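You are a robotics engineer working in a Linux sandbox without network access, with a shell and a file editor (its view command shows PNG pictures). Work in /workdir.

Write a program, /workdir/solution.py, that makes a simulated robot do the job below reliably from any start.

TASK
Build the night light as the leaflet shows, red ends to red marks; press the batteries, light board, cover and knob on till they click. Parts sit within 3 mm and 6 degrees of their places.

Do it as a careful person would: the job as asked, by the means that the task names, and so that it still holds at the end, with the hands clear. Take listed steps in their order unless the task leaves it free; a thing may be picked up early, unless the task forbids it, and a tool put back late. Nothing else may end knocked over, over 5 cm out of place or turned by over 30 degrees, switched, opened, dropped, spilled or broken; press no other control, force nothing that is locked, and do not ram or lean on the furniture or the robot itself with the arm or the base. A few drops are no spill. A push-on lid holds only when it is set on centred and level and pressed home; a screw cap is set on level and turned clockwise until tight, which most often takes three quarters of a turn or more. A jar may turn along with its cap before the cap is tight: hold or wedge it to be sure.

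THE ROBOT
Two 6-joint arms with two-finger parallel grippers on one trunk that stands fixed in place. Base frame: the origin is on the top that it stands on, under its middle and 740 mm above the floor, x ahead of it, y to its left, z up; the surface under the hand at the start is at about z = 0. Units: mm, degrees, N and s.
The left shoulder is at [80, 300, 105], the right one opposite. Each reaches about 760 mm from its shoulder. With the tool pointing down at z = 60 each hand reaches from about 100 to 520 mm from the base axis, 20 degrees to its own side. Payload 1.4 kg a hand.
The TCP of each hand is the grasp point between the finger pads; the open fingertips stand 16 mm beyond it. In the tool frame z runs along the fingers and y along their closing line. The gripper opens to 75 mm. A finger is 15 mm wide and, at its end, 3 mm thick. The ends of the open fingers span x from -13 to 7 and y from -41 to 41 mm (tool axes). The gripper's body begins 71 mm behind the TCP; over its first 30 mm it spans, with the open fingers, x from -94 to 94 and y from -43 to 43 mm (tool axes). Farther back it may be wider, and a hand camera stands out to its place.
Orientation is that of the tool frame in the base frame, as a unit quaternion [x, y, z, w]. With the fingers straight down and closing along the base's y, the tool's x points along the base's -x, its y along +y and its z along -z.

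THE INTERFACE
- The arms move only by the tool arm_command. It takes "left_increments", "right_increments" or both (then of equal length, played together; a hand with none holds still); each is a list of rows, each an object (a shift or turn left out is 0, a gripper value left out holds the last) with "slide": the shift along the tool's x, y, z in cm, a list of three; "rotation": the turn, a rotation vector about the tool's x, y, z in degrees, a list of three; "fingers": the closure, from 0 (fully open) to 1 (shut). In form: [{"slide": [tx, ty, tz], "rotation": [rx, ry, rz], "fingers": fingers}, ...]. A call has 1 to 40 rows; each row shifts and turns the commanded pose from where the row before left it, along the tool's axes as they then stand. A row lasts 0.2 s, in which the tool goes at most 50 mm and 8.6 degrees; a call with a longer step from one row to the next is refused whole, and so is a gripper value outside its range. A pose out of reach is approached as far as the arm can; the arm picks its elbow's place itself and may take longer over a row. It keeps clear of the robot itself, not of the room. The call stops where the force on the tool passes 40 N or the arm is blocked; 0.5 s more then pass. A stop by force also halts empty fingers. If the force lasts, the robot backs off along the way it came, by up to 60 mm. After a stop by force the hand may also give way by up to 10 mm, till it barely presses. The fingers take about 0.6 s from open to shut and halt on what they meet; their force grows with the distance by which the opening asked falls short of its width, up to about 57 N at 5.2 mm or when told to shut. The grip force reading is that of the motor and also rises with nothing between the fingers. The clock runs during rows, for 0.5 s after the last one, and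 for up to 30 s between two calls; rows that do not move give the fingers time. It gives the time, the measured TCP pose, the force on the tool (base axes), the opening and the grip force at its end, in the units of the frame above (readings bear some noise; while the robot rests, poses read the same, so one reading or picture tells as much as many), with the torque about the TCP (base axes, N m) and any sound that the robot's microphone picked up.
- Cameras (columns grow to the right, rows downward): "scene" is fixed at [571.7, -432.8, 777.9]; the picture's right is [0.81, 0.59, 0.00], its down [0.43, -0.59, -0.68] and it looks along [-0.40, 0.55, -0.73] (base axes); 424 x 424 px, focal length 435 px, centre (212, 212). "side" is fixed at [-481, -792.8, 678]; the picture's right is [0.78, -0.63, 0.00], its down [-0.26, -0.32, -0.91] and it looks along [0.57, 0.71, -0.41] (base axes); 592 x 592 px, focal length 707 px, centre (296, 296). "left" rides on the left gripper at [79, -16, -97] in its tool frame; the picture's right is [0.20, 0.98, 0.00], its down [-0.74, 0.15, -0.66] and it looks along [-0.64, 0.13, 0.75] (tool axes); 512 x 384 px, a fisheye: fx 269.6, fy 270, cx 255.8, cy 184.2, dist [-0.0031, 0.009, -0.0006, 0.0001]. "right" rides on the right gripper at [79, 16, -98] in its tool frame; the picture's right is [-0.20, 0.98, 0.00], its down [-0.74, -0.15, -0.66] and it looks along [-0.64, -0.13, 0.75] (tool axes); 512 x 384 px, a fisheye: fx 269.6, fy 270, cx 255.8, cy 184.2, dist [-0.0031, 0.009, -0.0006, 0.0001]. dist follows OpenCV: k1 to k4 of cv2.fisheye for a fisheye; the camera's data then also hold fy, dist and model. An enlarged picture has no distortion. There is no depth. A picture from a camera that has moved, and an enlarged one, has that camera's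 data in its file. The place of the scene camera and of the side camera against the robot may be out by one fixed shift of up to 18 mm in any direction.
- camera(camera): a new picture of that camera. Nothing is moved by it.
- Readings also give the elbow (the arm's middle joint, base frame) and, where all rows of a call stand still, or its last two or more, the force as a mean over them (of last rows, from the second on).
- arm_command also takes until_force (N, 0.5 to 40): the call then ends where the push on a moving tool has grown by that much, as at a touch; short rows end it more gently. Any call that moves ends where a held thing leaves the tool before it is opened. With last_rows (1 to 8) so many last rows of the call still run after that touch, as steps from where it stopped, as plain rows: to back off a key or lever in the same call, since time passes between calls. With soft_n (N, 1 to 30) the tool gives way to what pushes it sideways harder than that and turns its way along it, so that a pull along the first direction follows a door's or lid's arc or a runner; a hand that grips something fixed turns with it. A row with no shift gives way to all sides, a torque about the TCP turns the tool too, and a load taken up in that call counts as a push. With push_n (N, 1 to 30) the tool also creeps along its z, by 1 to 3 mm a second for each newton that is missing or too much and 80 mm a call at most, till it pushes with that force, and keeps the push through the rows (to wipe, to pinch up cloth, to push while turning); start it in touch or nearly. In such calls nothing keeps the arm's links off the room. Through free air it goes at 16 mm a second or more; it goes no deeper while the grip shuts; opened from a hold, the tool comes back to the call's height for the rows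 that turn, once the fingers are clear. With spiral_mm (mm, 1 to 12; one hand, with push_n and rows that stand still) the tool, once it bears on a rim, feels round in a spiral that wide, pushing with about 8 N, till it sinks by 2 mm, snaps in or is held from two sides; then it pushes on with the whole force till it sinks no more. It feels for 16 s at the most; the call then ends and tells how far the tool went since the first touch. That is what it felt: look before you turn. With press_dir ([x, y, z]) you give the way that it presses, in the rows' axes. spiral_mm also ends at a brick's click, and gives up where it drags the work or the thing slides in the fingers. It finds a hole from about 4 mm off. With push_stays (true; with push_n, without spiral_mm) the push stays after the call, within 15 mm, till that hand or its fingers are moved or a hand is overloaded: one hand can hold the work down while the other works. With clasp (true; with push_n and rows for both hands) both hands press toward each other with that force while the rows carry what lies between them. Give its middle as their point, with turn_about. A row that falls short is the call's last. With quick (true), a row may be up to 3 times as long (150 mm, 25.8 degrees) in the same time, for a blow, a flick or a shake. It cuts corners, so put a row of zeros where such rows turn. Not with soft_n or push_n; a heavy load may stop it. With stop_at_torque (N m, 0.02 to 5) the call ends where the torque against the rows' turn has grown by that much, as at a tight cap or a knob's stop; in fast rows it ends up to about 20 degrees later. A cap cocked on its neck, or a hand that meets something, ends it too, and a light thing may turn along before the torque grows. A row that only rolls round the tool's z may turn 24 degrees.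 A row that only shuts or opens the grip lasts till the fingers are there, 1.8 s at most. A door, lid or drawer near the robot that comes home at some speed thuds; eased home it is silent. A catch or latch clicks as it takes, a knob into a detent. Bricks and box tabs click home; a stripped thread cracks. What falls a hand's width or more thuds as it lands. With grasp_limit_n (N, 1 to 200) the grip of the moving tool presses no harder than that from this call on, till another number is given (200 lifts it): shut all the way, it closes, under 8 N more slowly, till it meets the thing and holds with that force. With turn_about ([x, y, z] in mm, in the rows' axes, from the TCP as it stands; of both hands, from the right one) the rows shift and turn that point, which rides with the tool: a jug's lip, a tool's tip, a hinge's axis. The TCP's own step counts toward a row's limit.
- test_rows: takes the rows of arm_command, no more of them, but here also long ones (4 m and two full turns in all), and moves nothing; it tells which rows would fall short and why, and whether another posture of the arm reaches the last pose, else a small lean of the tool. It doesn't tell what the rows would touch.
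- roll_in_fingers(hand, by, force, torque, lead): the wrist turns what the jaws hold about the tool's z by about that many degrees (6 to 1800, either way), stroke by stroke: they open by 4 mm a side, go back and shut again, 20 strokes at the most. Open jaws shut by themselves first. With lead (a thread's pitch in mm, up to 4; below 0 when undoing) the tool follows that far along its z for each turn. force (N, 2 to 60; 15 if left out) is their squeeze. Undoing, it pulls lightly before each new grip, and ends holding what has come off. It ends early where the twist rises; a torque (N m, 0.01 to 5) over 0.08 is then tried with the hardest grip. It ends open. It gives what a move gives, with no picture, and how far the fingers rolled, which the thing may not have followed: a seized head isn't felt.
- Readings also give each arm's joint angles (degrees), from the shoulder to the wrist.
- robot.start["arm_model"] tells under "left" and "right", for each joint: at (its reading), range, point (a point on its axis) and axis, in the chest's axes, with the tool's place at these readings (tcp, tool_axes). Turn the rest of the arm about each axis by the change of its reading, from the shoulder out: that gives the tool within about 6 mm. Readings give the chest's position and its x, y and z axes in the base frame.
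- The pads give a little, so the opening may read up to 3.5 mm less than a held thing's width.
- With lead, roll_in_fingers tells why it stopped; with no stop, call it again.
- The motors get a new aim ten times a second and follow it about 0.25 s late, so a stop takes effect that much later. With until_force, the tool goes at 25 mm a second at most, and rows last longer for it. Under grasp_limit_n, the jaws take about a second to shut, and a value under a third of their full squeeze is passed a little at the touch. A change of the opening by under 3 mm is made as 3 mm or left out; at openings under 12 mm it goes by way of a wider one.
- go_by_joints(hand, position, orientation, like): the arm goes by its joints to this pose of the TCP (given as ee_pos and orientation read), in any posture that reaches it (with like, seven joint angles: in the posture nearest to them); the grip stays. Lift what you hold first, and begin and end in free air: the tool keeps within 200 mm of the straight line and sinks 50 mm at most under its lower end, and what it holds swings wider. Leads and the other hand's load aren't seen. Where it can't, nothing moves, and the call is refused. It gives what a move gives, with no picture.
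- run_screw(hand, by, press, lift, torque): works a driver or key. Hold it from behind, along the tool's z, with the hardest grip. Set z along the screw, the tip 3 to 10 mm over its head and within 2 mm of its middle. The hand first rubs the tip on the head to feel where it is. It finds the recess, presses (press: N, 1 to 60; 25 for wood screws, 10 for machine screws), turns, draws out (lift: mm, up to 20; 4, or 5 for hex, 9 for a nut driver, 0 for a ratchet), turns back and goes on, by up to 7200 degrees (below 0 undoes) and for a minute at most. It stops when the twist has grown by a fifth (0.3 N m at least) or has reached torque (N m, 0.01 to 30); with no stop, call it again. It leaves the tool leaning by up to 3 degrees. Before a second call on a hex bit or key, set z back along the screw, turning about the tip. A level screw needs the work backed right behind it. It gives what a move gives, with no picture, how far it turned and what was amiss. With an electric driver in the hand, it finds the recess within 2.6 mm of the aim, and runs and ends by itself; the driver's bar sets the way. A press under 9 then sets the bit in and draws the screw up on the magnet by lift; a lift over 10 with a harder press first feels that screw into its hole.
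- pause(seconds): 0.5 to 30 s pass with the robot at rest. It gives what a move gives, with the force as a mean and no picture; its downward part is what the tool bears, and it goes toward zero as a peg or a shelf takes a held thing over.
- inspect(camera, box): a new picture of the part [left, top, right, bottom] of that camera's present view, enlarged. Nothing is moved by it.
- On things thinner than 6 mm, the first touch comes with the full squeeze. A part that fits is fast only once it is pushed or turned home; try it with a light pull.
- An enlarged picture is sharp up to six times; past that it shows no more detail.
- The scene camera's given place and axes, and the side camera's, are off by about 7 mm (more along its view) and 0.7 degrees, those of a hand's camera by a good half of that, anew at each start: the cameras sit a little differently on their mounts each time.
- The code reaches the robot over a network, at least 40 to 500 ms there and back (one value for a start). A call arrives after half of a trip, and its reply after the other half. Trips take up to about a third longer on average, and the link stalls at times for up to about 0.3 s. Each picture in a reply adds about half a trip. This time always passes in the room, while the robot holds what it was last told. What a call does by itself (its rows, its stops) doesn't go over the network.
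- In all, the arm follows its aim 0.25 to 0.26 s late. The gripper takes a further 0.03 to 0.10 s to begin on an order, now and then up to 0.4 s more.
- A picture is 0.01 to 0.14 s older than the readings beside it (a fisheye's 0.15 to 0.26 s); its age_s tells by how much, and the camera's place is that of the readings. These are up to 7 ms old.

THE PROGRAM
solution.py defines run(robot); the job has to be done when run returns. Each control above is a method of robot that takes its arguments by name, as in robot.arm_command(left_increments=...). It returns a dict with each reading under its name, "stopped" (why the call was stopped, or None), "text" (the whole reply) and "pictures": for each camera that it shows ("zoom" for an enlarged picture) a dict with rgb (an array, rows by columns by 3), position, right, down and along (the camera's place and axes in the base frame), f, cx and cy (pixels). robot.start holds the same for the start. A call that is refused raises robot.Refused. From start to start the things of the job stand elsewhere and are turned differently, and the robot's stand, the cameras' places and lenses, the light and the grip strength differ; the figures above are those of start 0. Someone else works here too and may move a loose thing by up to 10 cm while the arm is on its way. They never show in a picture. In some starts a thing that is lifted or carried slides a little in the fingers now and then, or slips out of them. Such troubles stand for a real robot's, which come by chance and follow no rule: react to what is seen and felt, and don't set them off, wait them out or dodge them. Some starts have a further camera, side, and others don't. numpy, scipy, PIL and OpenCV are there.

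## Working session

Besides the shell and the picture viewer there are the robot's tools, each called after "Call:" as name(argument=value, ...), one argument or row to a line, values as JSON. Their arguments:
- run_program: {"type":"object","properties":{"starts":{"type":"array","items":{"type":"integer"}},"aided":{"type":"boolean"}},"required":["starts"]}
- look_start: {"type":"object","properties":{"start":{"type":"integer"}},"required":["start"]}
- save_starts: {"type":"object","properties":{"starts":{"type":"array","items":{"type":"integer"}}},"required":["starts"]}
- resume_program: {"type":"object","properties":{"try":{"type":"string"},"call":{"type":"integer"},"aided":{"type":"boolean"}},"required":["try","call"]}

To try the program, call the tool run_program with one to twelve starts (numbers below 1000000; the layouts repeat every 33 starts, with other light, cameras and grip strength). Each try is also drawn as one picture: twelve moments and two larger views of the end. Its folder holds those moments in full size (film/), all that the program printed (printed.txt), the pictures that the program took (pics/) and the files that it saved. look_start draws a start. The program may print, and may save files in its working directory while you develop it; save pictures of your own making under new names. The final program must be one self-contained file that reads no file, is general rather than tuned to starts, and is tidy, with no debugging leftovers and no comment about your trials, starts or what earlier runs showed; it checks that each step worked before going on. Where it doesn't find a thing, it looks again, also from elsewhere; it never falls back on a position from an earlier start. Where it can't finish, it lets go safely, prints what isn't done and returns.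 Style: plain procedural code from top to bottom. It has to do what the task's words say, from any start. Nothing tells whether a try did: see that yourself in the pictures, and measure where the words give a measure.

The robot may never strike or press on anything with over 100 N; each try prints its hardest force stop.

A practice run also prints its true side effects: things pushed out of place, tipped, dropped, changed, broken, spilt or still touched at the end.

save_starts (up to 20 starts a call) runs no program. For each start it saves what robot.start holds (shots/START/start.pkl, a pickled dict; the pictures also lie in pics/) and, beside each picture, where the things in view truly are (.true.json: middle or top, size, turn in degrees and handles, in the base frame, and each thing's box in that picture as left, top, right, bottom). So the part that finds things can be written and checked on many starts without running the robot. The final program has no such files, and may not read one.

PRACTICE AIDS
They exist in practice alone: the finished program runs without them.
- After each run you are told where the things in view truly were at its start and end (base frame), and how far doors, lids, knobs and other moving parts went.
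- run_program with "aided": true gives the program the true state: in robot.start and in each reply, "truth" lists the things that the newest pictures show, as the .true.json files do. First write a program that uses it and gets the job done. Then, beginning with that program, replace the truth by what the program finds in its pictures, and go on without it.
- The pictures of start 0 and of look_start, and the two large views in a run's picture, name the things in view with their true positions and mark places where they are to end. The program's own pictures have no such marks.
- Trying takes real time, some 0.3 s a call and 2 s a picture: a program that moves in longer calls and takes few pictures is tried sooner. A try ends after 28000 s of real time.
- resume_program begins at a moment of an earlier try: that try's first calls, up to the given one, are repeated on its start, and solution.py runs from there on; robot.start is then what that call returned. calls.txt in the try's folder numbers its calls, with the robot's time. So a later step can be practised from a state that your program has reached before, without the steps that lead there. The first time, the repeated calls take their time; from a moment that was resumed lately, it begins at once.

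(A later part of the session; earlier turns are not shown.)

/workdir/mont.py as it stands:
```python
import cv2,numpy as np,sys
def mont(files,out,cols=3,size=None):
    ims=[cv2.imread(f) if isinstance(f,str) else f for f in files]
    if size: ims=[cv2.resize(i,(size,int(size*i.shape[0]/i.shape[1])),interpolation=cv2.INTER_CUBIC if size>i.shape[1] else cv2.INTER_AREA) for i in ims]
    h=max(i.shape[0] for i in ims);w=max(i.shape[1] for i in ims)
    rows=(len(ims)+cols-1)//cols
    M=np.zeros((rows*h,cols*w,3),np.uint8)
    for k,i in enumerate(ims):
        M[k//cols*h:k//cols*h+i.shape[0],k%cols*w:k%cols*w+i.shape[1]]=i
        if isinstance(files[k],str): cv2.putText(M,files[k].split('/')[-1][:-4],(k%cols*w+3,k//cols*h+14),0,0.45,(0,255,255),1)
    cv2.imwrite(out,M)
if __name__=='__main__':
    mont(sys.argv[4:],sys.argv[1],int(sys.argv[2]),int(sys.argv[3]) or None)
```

```bash
cd /workdir && cat src/head.py src/kin.py src/exp_common.py src/exp3.py src/devlog.py
```

```text
import cv2
import numpy as np
from scipy.spatial import ConvexHull
from scipy.spatial.transform import Rotation

SHOULDER_Y = {"left": 300.0, "right": -300.0}
MIRROR = {"left": -1.0, "right": 1.0}
UPPER, FORE, FORE_BEND, WRIST = 264.0, 252.25, np.radians(13.75), 74.0
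WRIST_TO_TCP = np.array([44.0, 0.0, 166.3])


def rot(v):
    return Rotation.from_rotvec(np.asarray(v, float)).as_matrix()


def rotvec(R):
    return Rotation.from_matrix(R).as_rotvec()


def rx(a):
    c, s = np.cos(a), np.sin(a)
    return np.array([[1, 0, 0], [0, c, -s], [0, s, c]])


def ry(a):
    c, s = np.cos(a), np.sin(a)
    return np.array([[c, 0, s], [0, 1, 0], [-s, 0, c]])


def rz(a):
    c, s = np.cos(a), np.sin(a)
    return np.array([[c, -s, 0], [s, c, 0], [0, 0, 1]])


def pose(R=np.eye(3), p=(0, 0, 0)):
    T = np.eye(4)
    T[:3, :3], T[:3, 3] = R, p
    return T


def inv(T):
    return pose(T[:3, :3].T, -T[:3, :3].T @ T[:3, 3])


def apply(T, P):
    return np.asarray(P, float) @ T[:3, :3].T + T[:3, 3]


def joints_of(reply, hand):
    a = np.radians(reply[hand + "_joint angles"])
    m = MIRROR[hand]
    return np.array([m * a[0], a[1], a[3], a[4], m * (a[5] - np.pi / 2), m * a[6]])


def readings_of(q, hand):
    d, m = np.degrees(q), MIRROR[hand]
    return [m * d[0], d[1], 0.0, d[2], d[3], 90 + m * d[4], m * d[5]]


def links(q, hand):
    """Shoulder, elbow, wrist pitch joint, wrist centre and the tool's pose."""
    A = rz(q[0])
    s = np.array([60.0, SHOULDER_Y[hand], 105.0]) + A @ [20.0, 0, 0]
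    e = s + A @ ry(q[1]) @ [0, 0, UPPER]
    f = e + A @ ry(q[1] + q[2] - FORE_BEND) @ [0, 0, FORE]
    B = A @ ry(q[1] + q[2] + q[3])
    w = f + B @ [0, 0, WRIST]
    R = B @ rx(q[4]) @ rz(q[5])
    return s, e, f, w, pose(R, w + R @ WRIST_TO_TCP)


def limits(hand):
    turn = (-173, 148) if hand == "left" else (-148, 173)
    return np.radians([turn, (-88, 118), (2, 175), (-88, 88), (-88, 88), (-118, 118)])


def ik(T, hand):
    """Elbow-up joint angles for a tool pose, or None where the arm is too short."""
    R = T[:3, :3]
    w = T[:3, 3] - R @ WRIST_TO_TCP - [60.0, SHOULDER_Y[hand], 105.0]
    q1 = np.arctan2(w[1], w[0])
    M = rz(-q1) @ R
    q5 = -np.arcsin(np.clip(M[1, 2], -1, 1))
    pitch = np.arctan2(M[0, 2], M[2, 2])
    if pitch < -np.pi / 2 + 0.01:
        pitch += 2 * np.pi
    q6 = np.arctan2(M[1, 0], M[1, 1])
    r = np.hypot(w[0], w[1]) - 20.0 - WRIST * np.sin(pitch)
    z = w[2] - WRIST * np.cos(pitch)
    c = (r * r + z * z - UPPER ** 2 - FORE ** 2) / (2 * UPPER * FORE)
    if abs(c) > 1:
        return None
    bend = np.arccos(c)
    q2 = np.arctan2(r, z) - np.arctan2(FORE * np.sin(bend), UPPER + FORE * np.cos(bend))
    q3 = bend + FORE_BEND
    return np.array([q1, q2, q3, pitch - q2 - q3, q5, q6])


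def margin(T, hand):
    """Degrees by which a pose stays inside the joints' ranges (below 0: out of reach)."""
    q = ik(T, hand)
    if q is None:
        return -90.0
    lim = limits(hand)
    m = np.minimum(q - lim[:, 0], lim[:, 1] - q)
    m[2] = min(m[2], (q[2] - FORE_BEND - np.radians(12)) / 2)
    return float(np.degrees(m.min()))


def read_pose(reply, hand):
    return pose(Rotation.from_quat(reply[hand + "_orientation"]).as_matrix(), reply[hand + "_ee_pos"])
np.set_printoptions(precision=2, suppress=True, linewidth=200)
DOWN = np.diag([-1.0, 1.0, -1.0])
def rows_between(A, B, step=25.0, turn=6.0, fingers=None):
    d = B[:3, 3] - A[:3, 3]; w = rotvec(A[:3, :3].T @ B[:3, :3])
    n = max(1, int(np.ceil(max(np.linalg.norm(d) / step, np.degrees(np.linalg.norm(w)) / turn))))
    rows = []
    for k in range(n):
        R = A[:3, :3] @ rot(w * k / n)
        r = {"slide": (R.T @ d / n / 10).tolist(), "rotation": np.degrees(w / n).tolist()}
        if fingers is not None: r["fingers"] = fingers
        rows.append(r)
    return rows
def err(A, B):
    return np.r_[A[:3, 3] - B[:3, 3], np.degrees(rotvec(A[:3, :3] @ B[:3, :3].T))]
CAM = {'left': np.array([79., -16, -97]), 'right': np.array([79., 16, -98])}
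class Arm:
    def __init__(s, robot, h):
        s.robot, s.h = robot, h; s.cmd = read_pose(robot.start, h); s.r = robot.start
        p = robot.start['pictures'][h] if h in robot.start['pictures'] else robot.camera(camera=h)['pictures'][h]
        s.mount = inv(s.cmd) @ pose(np.array([p['right'], p['down'], p['along']]).T, p['position'])
    def send(s, poses, fingers=None, **kw):
        rows = []; A = s.cmd
        for B in poses:
            r = {"slide": (A[:3, :3].T @ (B[:3, 3] - A[:3, 3]) / 10).tolist(), "rotation": np.degrees(rotvec(A[:3, :3].T @ B[:3, :3])).tolist()}
            if fingers is not None: r['fingers'] = fingers
            rows.append(r); A = B
        for k in range(0, len(rows), 40):
            s.r = s.robot.arm_command(**{s.h + '_increments': rows[k:k + 40]}, **kw)
        s.cmd = A
        if s.r['stopped']: print('STOP', s.r['stopped']); s.cmd = read_pose(s.r, s.h)
        return s.r
    def line(s, B, step=25., **kw):
        A = s.cmd; d = B[:3, 3] - A[:3, 3]; w = rotvec(A[:3, :3].T @ B[:3, :3])
        n = max(1, int(np.ceil(max(np.linalg.norm(d) / step, np.degrees(np.linalg.norm(w)) / 7))))
        return s.send([pose(A[:3, :3] @ rot(w * k / n), A[:3, 3] + d * k / n) for k in range(1, n + 1)] + [B], **kw)
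    def joint(s, B, **kw):
        q0, q1 = ik(s.cmd, s.h), ik(B, s.h)
        for n in range(1, 200):
            P = [links(q0 + (q1 - q0) * k / n, s.h)[-1] for k in range(n)] + [B]; P[0] = s.cmd
            if all(np.linalg.norm(a[:3, 3] - b[:3, 3]) < 40 and np.linalg.norm(rotvec(a[:3, :3].T @ b[:3, :3])) < .14 for a, b in zip(P, P[1:])): break
        return s.send(P[1:] + [B], **kw)
    def zoom(s, point, radius):
        c = inv(read_pose(s.r, s.h) @ s.mount) @ np.r_[point, 1]
        th = np.arctan2(np.hypot(c[0], c[1]), c[2]); u = np.array([255.8, 184.2]) + 269.6 * th * c[:2] / np.hypot(c[0], c[1])
        b = 269.6 * radius / np.linalg.norm(c[:3])
        box = [max(0, u[0] - b), max(0, u[1] - b), min(512, u[0] + b), min(384, u[1] + b)]
        return s.robot.inspect(camera=s.h, box=[int(v) for v in box])
def fixed_zoom(robot, cam, point, radius):
    p = robot.start['pictures'][cam]; d = np.asarray(point) - p['position']; z = d @ p['along']
    u, v, b = p['cx'] + p['f'] * d @ p['right'] / z, p['cy'] + p['f'] * d @ p['down'] / z, p['f'] * radius / z
    W = p['rgb'].shape[1]
    return robot.inspect(camera=cam, box=[int(max(0, u - b)), int(max(0, v - b)), int(min(W, u + b)), int(min(W, v + b))])
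def truth_of(r, name):
    return [t for t in r['truth'] if t['name'] == name]
def main(robot):
    rng = np.random.default_rng(1)
    th = {t['name']: t for t in robot.start['truth']}
    arms = {h: Arm(robot, h) for h in ('left', 'right')}
    tall = [np.array(th[n]['centre'][:2]) for n in ('hill panel', 'mountain panel', 'sun panel')]
    LF = pose(rz(np.radians(th['leaflet']['yaw'])), [*th['leaflet']['centre'][:2], 0]) @ pose(rx(np.radians(62)), [0, -96.5, 0])
    HP = np.array([[0, 45, 16], [0, -45, 16], [100, 0, -100], [-94, 65, -46], [-94, -65, -46], [6, 70, -60], [6, -70, -60], [-120, 0, -170], [-44, 70, -170], [-44, -70, -170]])
    def clear(q, h):
        T = links(q, h)[-1]; P = apply(T, HP); Q = apply(inv(LF), P)
        if P[:, 2].min() < 85 or np.hypot(P[:, 0] + .28 * P[:, 2], P[:, 1]).min() < 110: return False
        if any(((np.hypot(*(P[:, :2] - c).T) < 110) & (P[:, 2] < 170)).any() for c in tall): return False
        if ((Q[:, 2] < 45) & (np.abs(Q[:, 0]) < 260) & (P[:, 2] < 310)).any(): return False
        return np.hypot(P[:, 0] - 60, P[:, 1] - SHOULDER_Y[h]).min() > 80 and np.hypot(T[0, 3] - 60, T[1, 3] - SHOULDER_Y[h]) < 560
    for h, A in arms.items():
        q = ik(A.cmd, h); side = np.sign(SHOULDER_Y[h])
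        A.line(pose(rz(q[0]) @ ry(-.3) @ rz(-q[0]) @ A.cmd[:3, :3], A.cmd[:3, 3] + [0, 0, 70]))
        A.joint(links([q[0], -.3, 1.3, 1.35, 0, q[5]], h)[-1])
        A.joint(links([0, -.4, 1.6, 1.45, -side * .6, side * 1.5], h)[-1])
        for f in (0, .5, .85, 0):
            A.send([A.cmd] * 6, fingers=f); robot.note('fingers', hand=h, f=f)
            robot.inspect(camera=h, box=[140, 100, 380, 340])
        A.joint(links([side * 1.2, -.5, 1.6, 1.35, 0, 0], h)[-1])
    for h, A in arms.items():
        home = A.cmd; A.joint(links([0, -.4, 1.5, 1.35, 0, 0], h)[-1]); mid = A.cmd
        for name, n in (('lamp base', 9), ('slotted cover', 7), ('panel rack', 5)):
            c = np.array(th[name]['centre']); got = 0
            if np.hypot(c[0] - 60, c[1] - SHOULDER_Y[h]) > 600: continue
            for it in range(6000):
                R = rot(np.r_[rng.normal(0, .35, 2), 0]) @ rz(rng.uniform(-np.pi, np.pi)) @ DOWN
                d = np.array([rng.uniform(-.25, .25), rng.uniform(-.5, -.3), 1]); d *= rng.uniform(200, 380) / np.linalg.norm(d)
                T = pose(R, c - R @ apply(A.mount, d))
                if margin(T, h) < 4 or (T @ A.mount)[2, 3] < 150: continue
                q0, q1 = ik(A.cmd, h), ik(T, h)
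                if not all(clear(q0 + (q1 - q0) * k / 12, h) for k in range(12, 0, -1)): continue
                if not all(clear(ik(mid, h) + (q1 - ik(mid, h)) * k / 12, h) for k in range(12, 0, -1)): continue
                A.joint(T); robot.note('view', name=name, hand=h, cmd=T, truth=th[name])
                A.zoom(c, 130 if 'rack' in name else 105); got += 1
                if got == n: break
        A.joint(mid); A.joint(home)
import pickle, time
class Logged:
    def __init__(self, robot):
        self.r = robot; self.log = []; self.start = robot.start; self.Refused = robot.Refused; self.npic = 0
        self.log.append(('start', {}, self.strip(robot.start), 0))
    def strip(self, r):
        d = {k: v for k, v in r.items() if k != 'pictures'}
        d['pictures'] = {k: {a: b for a, b in p.items() if a != 'rgb'} for k, p in r.get('pictures', {}).items()}
        return d
    def __getattr__(self, name):
        f = getattr(self.r, name)
        def call(**kw):
            t = time.time()
            r = f(**kw)
            self.log.append((name, kw, self.strip(r), time.time() - t))
            return r
        return call
    def note(self, tag, **kw):
        self.log.append(('note', dict(kw, tag=tag), {}, 0))
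    def save(self):
        pickle.dump(self.log, open('log.pkl', 'wb'))
def run(robot):
    import traceback
    r = Logged(robot)
    try:
        main(r)
    except Exception:
        traceback.print_exc(file=__import__('sys').stdout)
    finally:
        r.save()
```

```bash
cd /workdir && cat src/vision.py src/models.py dev.py
```

```text
# ---------------------------------------------------------------- pictures

# name: log(R/G), log(B/G) and log brightness against the grey table, and the spread of the hue in degrees
COLOURS = {
    "table": (0, 0, 0, 0), "dark": (0, 0, -1.2, 0), "white": (0, 0, 0.3, 0), "metal": (0, 0, -0.1, 0),
    "shade": (0, 0, -1.0, 0), "red": (0.9, -0.05, -0.7, 16), "orange": (0.6, -1.0, -0.5, 13),
    "wood": (0.16, -0.40, -0.1, 16), "yellow": (0.17, -0.8, -0.1, 14), "brown": (0.33, -0.30, -0.9, 14),
    "green": (-0.6, -0.6, -0.7, 14), "cell": (-0.5, -0.28, -0.8, 16), "blue": (-0.45, 0.52, -0.5, 20),
    "purple": (0.38, 0.62, -0.7, 22), "paper": (0, 0, 0.2, 0)}
NAMES = list(COLOURS)
TONES = np.array(list(COLOURS.values()), float)


def log_colour(rgb):
    v = np.log(np.asarray(rgb, np.float32) + 6.0)
    return np.stack([v[..., 0] - v[..., 1], v[..., 2] - v[..., 1], v.mean(-1)], -1)


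def table_tone(rgb):
    """Tone of the grey table: the commonest near-neutral colour among the brighter pixels."""
    f = log_colour(cv2.GaussianBlur(rgb, (0, 0), 1.5)[::3, ::3]).reshape(-1, 3)
    f = f[(np.hypot(f[:, 0] - 0.05, f[:, 1] + 0.05) < 0.27) & (f[:, 2] > 4.3)]
    if len(f) < 100:
        return np.array([0.03, -0.03, 5.0], np.float32)
    tone = np.median(f, 0)
    for _ in range(3):
        near = f[np.hypot(f[:, 0] - tone[0], f[:, 1] - tone[1]) < 0.06]
        tone = np.median(near, 0) if len(near) else tone
    return tone


def prepare(picture, cast=None):
    """A picture with its colours put relative to the table's."""
    pic = dict(picture)
    rgb = np.ascontiguousarray(picture["rgb"])
    tone = table_tone(rgb)
    if cast is not None and np.hypot(*(tone[:2] - cast[:2])) > 0.06:
        tone[:2] = cast[:2]
    smooth = cv2.GaussianBlur(rgb.astype(np.float32), (0, 0), 0.7)
    pic["tone"] = tone
    pic["feature"] = log_colour(smooth) - tone
    pic["balanced"] = smooth * np.exp(-np.array([tone[0], 0, tone[1]], np.float32) - tone[2])
    pic["size"] = np.array(rgb.shape[1::-1])
    pic["camera"] = pose(np.array([picture["right"], picture["down"], picture["along"]]).T, picture["position"])
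    return pic


def project(pic, P):
    """Pixel of points given in the camera's frame."""
    P = np.asarray(P, float)
    if pic.get("model") == "fisheye":
        r = np.hypot(P[..., 0], P[..., 1]) + 1e-9
        a = np.arctan2(r, P[..., 2])
        k = a * np.polyval(np.r_[pic["dist"][::-1], 1.0], a * a) / r
    else:
        k = 1.0 / np.maximum(P[..., 2], 1e-3)
    return np.stack([pic["cx"] + pic["f"] * k * P[..., 0], pic["cy"] + pic.get("fy", pic["f"]) * k * P[..., 1]], -1) - 0.5


def rays(pic, uv):
    """Unit directions of pixels in the camera's frame."""
    m = (np.asarray(uv, float) + 0.5 - [pic["cx"], pic["cy"]]) / [pic["f"], pic.get("fy", pic["f"])]
    if pic.get("model") == "fisheye":
        r = np.hypot(m[..., 0], m[..., 1]) + 1e-9
        a = r
        for _ in range(3):
            a = r / np.polyval(np.r_[pic["dist"][::-1], 1.0], a * a)
        return np.concatenate([m * (np.sin(a) / r)[..., None], np.cos(a)[..., None]], -1)
    d = np.concatenate([m, np.ones(m.shape[:-1] + (1,))], -1)
    return d / np.linalg.norm(d, axis=-1, keepdims=True)


def inside(pic, uv, border=0.0):
    return np.all((uv >= border) & (uv <= pic["size"] - 1 - border), -1)


def sample(image, uv):
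    uv = uv.astype(np.float32)
    return cv2.remap(image, uv[..., 0], uv[..., 1], cv2.INTER_LINEAR, borderMode=cv2.BORDER_REPLICATE)


def ramp(x, low, high):
    return np.clip((x - low) / (high - low), 0.0, 1.0)


def likeness(feature, colour):
    """From 0 to 1: how much these pixels look like the colour with this number."""
    a, b, light = feature[..., 0], feature[..., 1], feature[..., 2]
    ra, rb, _, spread = TONES[colour]
    strength, name = np.hypot(a, b), NAMES[colour]
    if spread:
        full = np.hypot(ra, rb)
        off = np.degrees(np.arctan2(a * rb - b * ra, a * ra + b * rb))
        like = ramp(strength / full, 0.2, 0.6) * np.exp(-0.5 * (off / spread) ** 2)
        return like * ramp(strength, 1.05, 0.8) if name in ("wood", "brown") else like
    grey = ramp(strength, 0.3, 0.15)
    if name == "dark":
        return grey * ramp(light, -0.3, -0.9)
    if name == "shade":
        return ramp(light, -0.3, -0.9)
    if name in ("white", "paper"):
        return grey * ramp(light, -0.5, 0.15)
    return grey * ramp(light, -1.1, -0.6)


# ---------------------------------------------------------------- models made of convex solids

def box(x, y, z):
    return np.array([(i, j, k) for i in x for j in y for k in z], float)


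def drum(x, y, z, radius, sides=24):
    """An upright cylinder."""
    a = np.arange(sides) * 2 * np.pi / sides
    return np.array([(x + radius * np.cos(t), y + radius * np.sin(t), k) for k in z for t in a])


def model_of(solids):
    """Planes and edges of a list of (corner points, colour name)."""
    planes, first, ends, normals, owner, count = [], [], [], [], [], 0
    for n, (points, _) in enumerate(solids):
        hull = ConvexHull(points)
        eq = hull.equations
        face = (np.abs(eq[:, None] - eq[None]).max(-1) < 1e-6).argmax(1)
        first.append(sum(map(len, planes)))
        planes.append(eq[np.unique(face)])
        for i, beside in enumerate(hull.neighbors):
            for k, j in enumerate(beside):
                if i < j and face[i] != face[j]:
                    ends.append(count + np.delete(hull.simplices[i], k))
                    normals.append((eq[i, :3], eq[j, :3]))
                    owner.append(n)
        count += len(points)
    return {"points": np.vstack([p for p, _ in solids]), "planes": np.vstack(planes).astype(np.float32),
            "first": np.array(first), "ends": np.array(ends), "normals": np.array(normals), "owner": np.array(owner),
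            "colour": np.array([NAMES.index(c) for _, c in solids])}


def cast_rays(model, T, directions):
    """Distance to the model at pose T (camera frame) along each ray, and the solid that is met (-1: none)."""
    back = inv(T)
    planes = model["planes"]
    toward = (directions @ back[:3, :3].T).astype(np.float32) @ planes[:, :3].T
    toward[toward == 0] = 1e-9
    t = -(planes[:, :3] @ back[:3, 3].astype(np.float32) + planes[:, 3]) / toward
    enter = np.maximum.reduceat(np.where(toward < 0, t, -np.inf), model["first"], axis=1)
    leave = np.minimum.reduceat(np.where(toward > 0, t, np.inf), model["first"], axis=1)
    enter[(enter > leave) | (enter < 0)] = np.inf
    distance = enter.min(1)
    return distance, np.where(np.isfinite(distance), enter.argmin(1), -1)


def colours_along(scene, directions):
    """Distance, model number and colour that each ray meets first in a list of (model, pose)."""
    distance = np.full(len(directions), np.inf)
    which, colour = np.full(len(directions), -1), np.zeros(len(directions), int)
    for n, (model, T) in enumerate(scene):
        d, solid = cast_rays(model, T, directions)
        nearer = d < distance
        distance[nearer], which[nearer], colour[nearer] = d[nearer], n, model["colour"][solid[nearer]]
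    return distance, which, colour


def outline_samples(pic, model, T, others, spacing=7.0):
    """Points on the visible edges where the model's colour changes, with both colours and the edge's normal."""
    eye = inv(T)[:3, 3]
    A, B = model["points"][model["ends"]].transpose(1, 0, 2)
    facing = np.einsum("ijk,ik->ij", model["normals"], eye - A) > 0
    ahead = (apply(T, A)[:, 2] > 20) & (apply(T, B)[:, 2] > 20)
    edge = np.flatnonzero((facing[:, 0] != facing[:, 1]) & ahead)
    length = np.linalg.norm(project(pic, apply(T, A[edge])) - project(pic, apply(T, B[edge])), axis=1)
    count = np.where(length > 2.5, np.clip(np.round(length / spacing), 1, 120), 0).astype(int)
    edge = np.repeat(edge, count)
    t = (np.arange(len(edge)) - np.repeat(np.cumsum(count) - count, count) + 0.5) / np.repeat(count, count)
    P = A[edge] + t[:, None] * (B - A)[edge]
    uv = project(pic, apply(T, P))
    keep = inside(pic, uv, 4)
    edge, t, P, uv = edge[keep], t[keep], P[keep], uv[keep]
    along = project(pic, apply(T, P + 1e-3 * (B - A)[edge])) - uv
    normal = along[:, ::-1] * [1, -1] / (np.linalg.norm(along, axis=1, keepdims=True) + 1e-12)
    outward = model["normals"][edge].sum(1)
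    normal *= np.sign(np.sum((project(pic, apply(T, P + 0.01 * outward)) - uv) * normal, 1))[:, None]
    probes = rays(pic, uv[None] + np.array([-2.2, -0.3, 0.3, 2.2])[:, None, None] * normal).reshape(-1, 3)
    distance, which, colour = (v.reshape(4, -1) for v in colours_along([(model, T)] + list(others), probes))
    own, depth = model["colour"][model["owner"][edge]], np.linalg.norm(apply(T, P), axis=1)
    keep = (which[1] == 0) & (colour[0] == own) & (colour[1] == own) & (colour[2] != own) & (colour[2] == colour[3])
    keep &= (distance[1] > depth - 4.0) & (distance[2] > depth - 1.5) & (distance[3] > depth - 4.0)
    for side in (-7.0, 7.0):
        if others:
            keep &= colours_along(others, rays(pic, uv + side * normal))[0] > depth - 2.0
    return {"edge": edge[keep], "t": t[keep], "P": P[keep], "normal": normal[keep], "own": own[keep],
            "beyond": colour[2][keep]}


def find_edges(pic, samples, uv, reach):
    """Offset along each sample's normal to the best edge between its two colours, and how sure that is."""
    steps = np.arange(-reach - 3, reach + 4.0)
    line = uv[:, None] + steps[None, :, None] * samples["normal"][:, None]
    across = samples["normal"][:, None, ::-1] * [1.2, -1.2]
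    rgb, feature = (sum(sample(pic[k], line + s * across) for s in (-1, 0, 1)) / 3 for k in ("balanced", "feature"))
    signal, score = np.zeros(line.shape[:2]), np.zeros((len(uv), len(steps) - 4))
    for own, beyond in set(zip(samples["own"], samples["beyond"])):
        m = (samples["own"] == own) & (samples["beyond"] == beyond)
        tinted = [(c, sign) for c, sign in ((own, 1), (beyond, -1)) if TONES[c, 3]]
        brighter = np.sign(TONES[own, 2] - TONES[beyond, 2])
        if not tinted or "shade" in (NAMES[own], NAMES[beyond]):
            signal[m] = brighter * rgb[m].mean(-1)
            light = brighter * feature[m][..., 2]
            score[m] = ramp(light[:, :-4] - light[:, 4:], 0.05, 0.4)
            if NAMES[own] == "dark":
                score[m] *= ramp(np.hypot(feature[m][:, :-4, 0], feature[m][:, :-4, 1]), 0.45, 0.25)
            continue
        for c, sign in tinted:
            hue = np.exp([TONES[c, 0], 0, TONES[c, 1]])
            hue -= hue.mean()
            signal[m] += sign * rgb[m] @ (hue / np.linalg.norm(hue))
            like = sign * likeness(feature[m], c)
            score[m] += ramp(like[:, :-4] - like[:, 4:], 0.05, 0.5) / len(tinted)
    slope = signal[:, 1:-3] - signal[:, 3:-1]
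    left, mid, right = slope[:, :-2], slope[:, 1:-1], slope[:, 2:]
    peak = (mid >= left) & (mid > right) & (mid > 0.01)
    offset = steps[3:-3] + np.where(peak, 0.5 * (left - right) / np.minimum(left - 2 * mid + right, -1e-9), 0)
    sure = peak * score[:, 1:-1] * np.sqrt(np.maximum(mid, 0) / (mid.max(1, keepdims=True).clip(1e-6)))
    sure *= inside(pic, line[:, 3:-3], 2)
    best = (sure * np.exp(-0.5 * (offset / (0.7 * reach)) ** 2)).argmax(1)
    rows = np.arange(len(uv))
    return offset[rows, best], sure[rows, best]


def nudged(T, step):
    """Pose T shifted by step[:3] and turned by step[3:], both in its own axes."""
    return T @ pose(rot(step[3:]), step[:3])


def gap(A, B):
    """The step that nudges A to B."""
    D = inv(A) @ B
    return np.r_[D[:3, 3], rotvec(D[:3, :3])]


def edge_slopes(pic, T, P, normal):
    """Pixels of the points, and how they move along their normals with each part of a nudge."""
    C = apply(T, P)
    uv = project(pic, C)
    g = np.stack([np.sum((project(pic, C + 0.01 * axis) - uv) * normal, 1) / 0.01 for axis in T[:3, :3].T], 1)
    return uv, np.hstack([g, np.cross(P, g)])


def fit_pose(pic, model, T, doubt, others=(), prior=None, reaches=(12, 12, 8, 5, 4, 3)):
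    """Refine the model's pose T in the camera's frame by its edges. doubt is the covariance of the prior pose.

    Gives the pose, its covariance, the share of its edge points that were found, and their number."""
    prior = T if prior is None else prior
    known = np.linalg.inv(doubt)
    total, found = known, np.zeros(0, bool)
    for n, reach in enumerate(reaches):
        if n % 2 == 0:
            samples = outline_samples(pic, model, T, others)
        if len(samples["P"]) < 8:
            return {"pose": prior, "doubt": doubt, "share": 0.0, "count": 0}
        uv, J = edge_slopes(pic, T, samples["P"], samples["normal"])
        offset, sure = find_edges(pic, samples, uv, reach)
        step, pull = np.zeros(6), gap(T, prior)
        for scale in (reach, 0.6 * reach, max(0.4 * reach, 1.5), max(0.4 * reach, 1.5)):
            miss = offset - J @ step
            weight = sure * np.maximum(1 - (miss / (1.5 * scale)) ** 2, 0) ** 2
            weight *= min(1.0, 80.0 / (weight.sum() + 1e-9))
            total = known + J.T @ (weight[:, None] * J)
            step = np.linalg.solve(total, known @ pull + J.T @ (weight * offset))
        T = nudged(T, step)
        found = (sure > 0.2) & (np.abs(offset - J @ step) < 1.5)
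    return {"pose": T, "doubt": np.linalg.inv(total), "share": float(found.mean()), "count": int(found.sum())}


def colour_map(pic, colour, blur):
    key = ("map", colour, blur)
    if key not in pic:
        pic[key] = cv2.GaussianBlur(likeness(pic["feature"], colour).astype(np.float32), (0, 0), blur)
    return pic[key]


def match_colours(pic, model, T, others, reach, hidden=None):
    """Slide the model's coloured patches over the picture by up to reach pixels: best score and moved pose."""
    uv = project(pic, apply(T, model["points"]))
    low, high = uv.min(0), uv.max(0)
    low, high = np.maximum(low - 0.15 * max(high - low), -reach), np.minimum(high + 0.15 * max(high - low), pic["size"] + reach)
    if (high - low).min() < 4:
        return 0.0, T
    cell = max(1.0, np.sqrt(np.prod(high - low) / 1500))
    grid = np.stack(np.meshgrid(np.arange(low[0], high[0], cell), np.arange(low[1], high[1], cell)), -1)
    _, solid = cast_rays(model, T, rays(pic, grid).reshape(-1, 3))
    label = np.where(solid >= 0, model["colour"][solid], -1).reshape(grid.shape[:2])
    n = int(np.ceil(reach / cell))
    wide = np.stack(np.meshgrid(*(low[k] + cell * np.arange(-n, label.shape[1 - k] + n) for k in (0, 1))), -1)
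    seen = inside(pic, wide)
    if others:
        depth = np.linalg.norm(T[:3, 3])
        seen &= (colours_along(others, rays(pic, wide).reshape(-1, 3))[0] > depth).reshape(seen.shape)
    seen = seen.astype(np.float32)
    score, shares = np.zeros((2 * n + 1, 2 * n + 1)), 0.0
    for colour in np.unique(label[label >= 0]):
        patch = (label == colour).astype(np.float32)
        ring = cv2.dilate(patch, np.ones((7, 7))) - patch
        like = sample(colour_map(pic, colour, round(0.5 * cell + 0.5)), wide) * seen
        means = [cv2.matchTemplate(like, m, cv2.TM_CCORR) / (cv2.matchTemplate(seen, m, cv2.TM_CCORR) + 0.25 * m.sum() + 1)
                 for m in (patch, ring)]
        share = min(patch.sum(), 25.0) * (1.0 if TONES[colour, 3] or NAMES[colour] == "dark" else 0.3)
        score += 1.25 * share * (means[0] - means[1])
        shares += share
    if not shares:
        return 0.0, T
    v, u = np.unravel_index(score.argmax(), score.shape)
    middle = (low + high) / 2
    a, b = rays(pic, middle), rays(pic, middle + cell * np.array([u - n, v - n]))
    return float(score.max() / shares), pose(rot(np.cross(a, b))) @ T
# ---------------------------------------------------------------- the kit and the hand, in mm

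def patch(x, y, z):
    """A printed mark on a level face."""
    return box(x, y, (z, z + 0.05))


def base_solids():
    solids = [(box((-75, 75), (-50, 50), (0, 8)), "wood"),
              (np.vstack([box((-71.6, 71.6), (-46.6, 46.6), (8, 11)), box((-68.6, 68.6), (-43.6, 43.6), (14,))]), "dark"),
              (patch((-56.2, -48), (2.9, 35.1), 14), "red"),
              (drum(0, -28, (14, 28.5), 7.4, 12), "metal"), (drum(0, -28, (28.5, 52.5), 3, 12), "metal")]
    for side in (-1, 1):
        x = 40.1 * side
        solids += [(patch((-37.2, -26.9), (19 + 2.9 * side, 19 + 9.1 * side), 14), "yellow"),
                   (patch((x - 25.2, x - 16), (-11.7, -9.5), 14), "white"),
                   (patch((x + 16.1, x + 23.5), (-10, -7.3), 14), "red"), (patch((x + 18.5, x + 21.1), (-12.3, -4.9), 14), "red"),
                   (box((x + 25.8, x + 28.5), (-33.9, -22.1), (14, 28.7)), "red"),
                   (box((x - 25.8, x - 28.5), (-33.9, -22.1), (14, 28.7)), "metal"),
                   (box((-44.5, 44.5), (19 + 19 * side, 19 + 22.3 * side), (14, 17)), "dark"),
                   (box((41 * side, 44.5 * side), (0, 38), (14, 17)), "dark")]
        solids += [(box((x + 18 * a, x + 24 * a), (-28 + 7.6 * b, -28 + 10 * b), (14, 24)), "dark")
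                   for a in (-1, 1) for b in (-1, 1)]
    return solids


def cover_solids():
    slots = [(patch((-30.5, 30.5), (y - 2.45, y + 2.45), 43.2), "shade") for y in SLOT_Y]
    return [(box((-75, 75), (-50, 50), (0, 31.8)), "wood"), (box((-42, 42), (-5.7, 43.7), (31.8, 43.2)), "wood"),
            (drum(0, -28, (31.8, 31.85), 4.55, 12), "shade")] + slots


def board_solids():
    diodes = [(patch((x - 1.8, x + 1.8), (y - 1.85, y + 1.85), 14.3), "yellow")
              for x in -21 + 10.41 * np.arange(6) for y in (-7.77, 7.77)]
    return [(box((-40, 40), (-18, 18), (0, 14.25)), "white"), (patch((-37.8, -28.6), (-16.2, 16.2), 14.3), "red")] + diodes


def battery_solids():
    return [(drum(0, 0, ends, 7.1)[:, [2, 0, 1]], colour) for ends, colour in (((-25, 10.35), "cell"), ((10.35, 24.25), "red"))]


def knob_solids():
    return [(np.vstack([drum(0, 0, (0, 15), 10.9), drum(0, 0, (17,), 9.4)]), "dark")]


def panel_top(name, x):
    """Height of a panel's upper edge over the foot of its tab."""
    x = np.abs(x)
    if name == "wave":
        return 45 + 4 * np.cos(2 * np.pi * x / 30)
    if name == "hill":
        return 64 - 9 * np.cos(2 * np.pi * x / 70)
    if name == "mountain":
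        return np.interp(x, (0, 22, 38, 60), (100, 78, 90, 70))
    return np.where(x <= 42, 86 + np.sqrt(np.maximum(42 ** 2 - x ** 2, 0)), 80)


def slab(outline):
    return np.array([(x, y, z) for x, z in outline for y in (-2, 2)], float)


def panel_solids(name):
    if name == "sun":
        arc = np.linspace(0, np.pi, 19)
        pieces = [box((-60, 60), (-2, 2), (TAB, 80)), slab([(42, 70), *zip(42 * np.cos(arc), 86 + 42 * np.sin(arc)), (-42, 70)])]
    else:
        x = {"wave": np.linspace(-60, 60, 25), "hill": np.linspace(-60, 60, 19), "mountain": (-60, -38, -22, 0, 22, 38, 60)}[name]
        pieces = [slab([(a, TAB), (b, TAB), (a, panel_top(name, a)), (b, panel_top(name, b))]) for a, b in zip(x, x[1:])]
    return [(piece, PANEL_COLOUR[name]) for piece in [box((-30, 30), (-2, 2), (0, TAB))] + pieces]


def rack_solids():
    walls = [(box((-35, 35), (y + 2.5 * side, y + 8.5 * side), (6, 19)), "brown") for y in RACK_Y for side in (-1, 1)]
    return [(box((-35, 35), (-87, 87), (0, 6)), "brown")] + walls


def rest_solids():
    return [(box((-32, 32), (-40, 40), (0, 3)), "brown")]


def leaflet_solids():
    """The sheet on its stand, with the larger coloured areas of its drawings."""
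    sheet = pose(rx(np.radians(62)), (0, -96.5, 0))
    areas = [(((73, 11), (175, 11), (175, 79), (73, 79)), "wood"),
             (((-57, 24), (-8, 11), (8, 30), (8, 43), (-57, 38)), "wood"),
             (((-44, 50), (-4, 41), (-4, 52), (-44, 61)), "blue"),
             (((-42, 62), (-3, 53), (-3, 61), (-36, 69)), "green"),
             (((-39, 71), (-2, 62), (-5, 72), (-20, 76), (-34, 76)), "purple"),
             (((-193, 212), (-126, 191), (-105, 220), (-171, 239)), "dark"),
             (((111, 214), (165, 201), (182, 229), (129, 246)), "wood"),
             (((-197, 96), (-101, 95), (-101, 138), (-173, 154), (-197, 128)), "wood"),
             (((33, 145), (69, 134), (69, 149), (41, 159), (33, 157)), "green"),
             (((135, 143), (167, 132), (167, 149), (153, 158), (135, 156)), "purple"),
             (((-69, 147), (-29, 137), (-29, 147), (-69, 158)), "blue")]
    solids = [(apply(sheet, box((-210, 210), (0, 297), (-3, 0))), "paper")]
    return solids + [(apply(sheet, [(x, y, z) for x, y in area for z in (0, 0.1)]), colour) for area, colour in areas]


def finger_solids(side):
    """One finger in the tool's frame, with its pad on the plane y = 0."""
    def section(z, x, y):
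        return [(i, side * j, z) for i in x for j in y]
    tip = section(16, (-5, 6), (0, 2.8))
    knee = section(-13, (-32, 6.5), (0.7, 9))
    root = section(-58, (-74, 6.5), (4, 29))
    return [(np.array(tip + knee, float), "dark"), (np.array(knee + root, float), "dark"),
            (np.array(section(-58, (-94, 6.5), (-25, 30)) + section(-76, (-94, 6.5), (-25, 30)), float), "dark"),
            (np.array(section(-36, (-60, -58), (3, 16)) + section(-46, (-94, -58), (3, 25)) + section(-58, (-94, -58), (3, 29))), "dark")]


def moved(solids, T):
    return [(apply(T, points), colour) for points, colour in solids]


SLOT_Y = (2.5, 13.5, 24.5, 35.5)
RACK_Y = (-69, -23, 23, 69)
TAB = 14.0
PANEL_COLOUR = {"wave": "blue", "hill": "green", "mountain": "purple", "sun": "orange"}
PANELS = list(PANEL_COLOUR)
import json, glob, pickle, os, sys
for _f in ('head', 'kin', 'vision', 'models'):
    if os.path.exists(f'/workdir/src/{_f}.py'): exec(compile(open(f'/workdir/src/{_f}.py').read(), f'/workdir/src/{_f}.py', 'exec'))
from mont import mont
np.set_printoptions(precision=2, suppress=True, linewidth=200)
def load(f, cast=None):
    p = json.load(open(f[:-4] + '.json')); p = {k: np.array(v) if isinstance(v, list) else v for k, v in p.items()}
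    p['rgb'] = cv2.imread(f)[..., ::-1]; p = prepare(p, cast); p['file'] = f
    return p
def draw(pic, model, T, others=(), scale=2, img=None, reach=3):
    im = cv2.resize(np.ascontiguousarray(pic['rgb'][..., ::-1]), None, fx=scale, fy=scale, interpolation=cv2.INTER_CUBIC) if img is None else img
    s = outline_samples(pic, model, T, others, 5)
    if len(s['P']):
        uv = project(pic, apply(T, s['P'])); off, sure = find_edges(pic, s, uv, reach)
        for p, o, c in zip(uv, off, sure):
            cv2.circle(im, tuple(np.round(((p + .5) * scale - .5) * 16).astype(int)), 16, (0, 255, 0) if c > .2 and abs(o) < 1.5 else (255, 0, 255), -1, cv2.LINE_AA, 4)
    return im
def rectify(pic, T, xs, ys, z, res, grid=10, plane='xy'):
    X, Y = np.meshgrid(np.arange(xs[0], xs[1], 1 / res), np.arange(ys[1], ys[0], -1 / res))
    P = np.stack([X, Y, 0 * X + z] if plane == 'xy' else [X, 0 * X + z, Y], -1)
    im = sample(np.ascontiguousarray(pic['rgb'][..., ::-1]), project(pic, apply(T, P)))
    if grid:
        g = im.copy()
        for x in range(int(np.ceil(xs[0] / grid)) * grid, int(xs[1]), grid):
            u = int(round((x - xs[0]) * res)); cv2.line(g, (u, 0), (u, 9999), (255, 255, 0)); cv2.putText(im, str(x), (u + 2, 12), 0, .4, (255, 255, 0)); cv2.putText(g, str(x), (u + 2, 12), 0, .4, (255, 255, 0))
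        for y in range(int(np.ceil(ys[0] / grid)) * grid, int(ys[1]), grid):
            v = int(round((ys[1] - y) * res)); cv2.line(g, (0, v), (9999, v), (255, 255, 0)); cv2.putText(im, str(y), (0, v - 2), 0, .4, (255, 255, 0)); cv2.putText(g, str(y), (0, v - 2), 0, .4, (255, 255, 0))
        im = cv2.addWeighted(im, .7, g, .3, 0)
    return im
def sig(mm, deg): return np.diag(np.r_[np.broadcast_to(mm, 3), np.radians(np.broadcast_to(deg, 3))] ** 2.0)
def bundle(build, params, free, views, iters=4, reach=4, verbose=True):
    """views: list of [pic, T, others]; adjusts params and poses in place"""
    for it in range(iters):
        m = model_of(build(params)); dP = []
        for k in free:
            q = dict(params); q[k] += 0.01; dP.append((np.vstack([p for p, _ in build(q)]) - m['points']) / 0.01)
        H = np.eye(len(free)) * 0.05; g = np.zeros(len(free)); res = []
        for v in views:
            pic, T = v[0], v[1]; oth = v[2] if len(v) > 2 else ()
            dbt = v[3] if len(v) > 3 else sig(50, 20)
            v[1] = T = fit_pose(pic, m, T, dbt, oth, reaches=(reach, 3))['pose']
            s = outline_samples(pic, m, T, oth, 4); uv, J = edge_slopes(pic, T, s['P'], s['normal'])
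            off, sure = find_edges(pic, s, uv, reach); w = sure * np.maximum(1 - (off / (reach + .5)) ** 2, 0) ** 2
            a, b = m['ends'][s['edge']].T; t = s['t'][:, None]
            K = np.stack([np.sum((d[a] * (1 - t) + d[b] * t) * J[:, :3], 1) for d in dP], 1)
            A = np.linalg.inv(J.T @ (w[:, None] * J) + np.linalg.inv(dbt)); B = J.T @ (w[:, None] * K)
            H += K.T @ (w[:, None] * K) - B.T @ A @ B; g += K.T @ (w * off) - B.T @ A @ (J.T @ (w * off))
            res.append(np.sqrt(np.sum(w * off ** 2) / (w.sum() + 1e-9)))
        d = np.linalg.solve(H, g)
        for k, x in zip(free, d): params[k] += x
    if verbose:
        print('rms', np.array(res)); print(', '.join(f'{k}={params[k]:.2f}({s:.2f})' for k, s in zip(free, np.sqrt(np.diag(np.linalg.inv(H))))))
    return params
```

Call:
run_program(
  starts=[3,1,0],
  aided=true,
)

```text
start 3: the program ran to its end; ended at 137 s after 82 calls; force stops 0; side effects: none; picture: runs/007_start3/film.png
truly, at the start (base frame, mm): lamp base middle [412.0, 189.0, 27.0], turned 9.0 degrees; wave panel middle [287.0, 61.0, 31.0], turned -162.0 degrees; hill panel middle [301.0, 17.0, 43.0], turned -162.0 degrees; mountain panel middle [315.0, -27.0, 56.0], turned -162.0 degrees; sun panel middle [329.0, -69.0, 70.0], turned -162.0 degrees; battery middle [601.0, 183.0, 7.0], turned 143.0 degrees; battery middle [550.0, 279.0, 7.0], turned 135.0 degrees; light board middle [634.0, 335.0, 8.0], turned 26.0 degrees; slotted cover middle [357.0, 453.0, 22.0], turned -120.0 degrees; dimmer knob middle [499.0, 428.0, 9.0], turned 28.0 degrees; battery rest middle [629.0, 474.0, 7.0], turned -45.0 degrees; panel rack middle [308.0, -5.0, 10.0], turned -162.0 degrees; leaflet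 middle [535.0, -118.0, 133.0], turned -145.0 degrees
truly, at the end (base frame, mm): lamp base middle [412.0, 189.0, 27.0], turned 9.0 degrees; wave panel middle [287.0, 61.0, 31.0], turned -162.0 degrees; hill panel middle [301.0, 17.0, 43.0], turned -162.0 degrees; mountain panel middle [315.0, -27.0, 56.0], turned -162.0 degrees; sun panel middle [329.0, -69.0, 70.0], turned -162.0 degrees; battery middle [601.0, 183.0, 7.0], turned 143.0 degrees; battery middle [550.0, 279.0, 7.0], turned 135.0 degrees; light board middle [634.0, 335.0, 8.0], turned 26.0 degrees; slotted cover middle [357.0, 453.0, 22.0], turned -120.0 degrees; dimmer knob middle [499.0, 428.0, 9.0], turned 28.0 degrees

start 1: the program ran to its end; ended at 142 s after 90 calls; force stops 0; side effects: none; picture: runs/007_start1/film.png
truly, at the start (base frame, mm): lamp base middle [245.0, 211.0, 27.0], turned -122.0 degrees; wave panel middle [112.0, 23.0, 31.0], turned -110.0 degrees; hill panel middle [156.0, 7.0, 43.0], turned -110.0 degrees; mountain panel middle [199.0, -9.0, 56.0], turned -110.0 degrees; sun panel middle [241.0, -24.0, 70.0], turned -110.0 degrees; battery middle [53.0, 536.0, 7.0], turned 50.0 degrees; battery middle [380.0, 751.0, 7.0], turned 101.0 degrees; light board middle [222.0, 375.0, 8.0], turned 76.0 degrees; slotted cover middle [439.0, 253.0, 22.0], turned 89.0 degrees; dimmer knob middle [306.0, 489.0, 9.0], turned 115.0 degrees; leaflet middle [613.0, 278.0, 133.0], turned -92.0 degrees; battery rest middle [260.0, 630.0, 7.0], turned 0.0 degrees; panel rack middle [177.0, -1.0, 10.0], turned -110.0 degrees
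truly, at the end (base frame, mm): lamp base middle [245.0, 211.0, 27.0], turned -122.0 degrees; wave panel middle [112.0, 23.0, 31.0], turned -110.0 degrees; hill panel middle [156.0, 7.0, 43.0], turned -110.0 degrees; mountain panel middle [199.0, -9.0, 56.0], turned -110.0 degrees; sun panel middle [241.0, -24.0, 70.0], turned -110.0 degrees; battery middle [53.0, 536.0, 7.0], turned 50.0 degrees; battery middle [380.0, 751.0, 7.0], turned 101.0 degrees; light board middle [222.0, 375.0, 8.0], turned 76.0 degrees; slotted cover middle [439.0, 253.0, 22.0], turned 89.0 degrees; dimmer knob middle [306.0, 489.0, 9.0], turned 115.0 degrees; battery rest middle [260.0, 630.0, 7.0], turned 0.0 degrees

start 0: the program ran to its end; ended at 222 s after 114 calls; force stops 0; side effects: none; picture: runs/007_start0/film.png
truly, at the start (base frame, mm): lamp base middle [151.0, 56.0, 27.0], turned -4.0 degrees; wave panel middle [187.0, -81.0, 31.0], turned -106.0 degrees; hill panel middle [231.0, -93.0, 43.0], turned -106.0 degrees; mountain panel middle [275.0, -106.0, 56.0], turned -106.0 degrees; sun panel middle [318.0, -118.0, 70.0], turned -106.0 degrees; battery middle [368.0, 323.0, 7.0], turned -68.0 degrees; battery middle [228.0, 531.0, 7.0], turned -123.0 degrees; light board middle [171.0, 288.0, 8.0], turned 144.0 degrees; slotted cover middle [390.0, 78.0, 22.0], turned -78.0 degrees; dimmer knob middle [297.0, 187.0, 9.0], turned -89.0 degrees; battery rest middle [260.0, 430.0, 7.0], turned 0.0 degrees; panel rack middle [253.0, -99.0, 10.0], turned -106.0 degrees; leaflet middle [591.0, 16.0, 133.0], turned -87.0 degrees
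truly, at the end (base frame, mm): lamp base middle [151.0, 56.0, 27.0], turned -4.0 degrees; wave panel middle [187.0, -81.0, 31.0], turned -106.0 degrees; hill panel middle [231.0, -93.0, 43.0], turned -106.0 degrees; mountain panel middle [275.0, -106.0, 56.0], turned -106.0 degrees; sun panel middle [318.0, -118.0, 70.0], turned -106.0 degrees; battery middle [368.0, 323.0, 7.0], turned -68.0 degrees; battery middle [228.0, 531.0, 7.0], turned -123.0 degrees; light board middle [171.0, 288.0, 8.0], turned 144.0 degrees; slotted cover middle [390.0, 78.0, 22.0], turned -78.0 degrees; dimmer knob middle [297.0, 187.0, 9.0], turned -89.0 degrees; battery rest middle [260.0, 430.0, 7.0], turned 0.0 degrees
```

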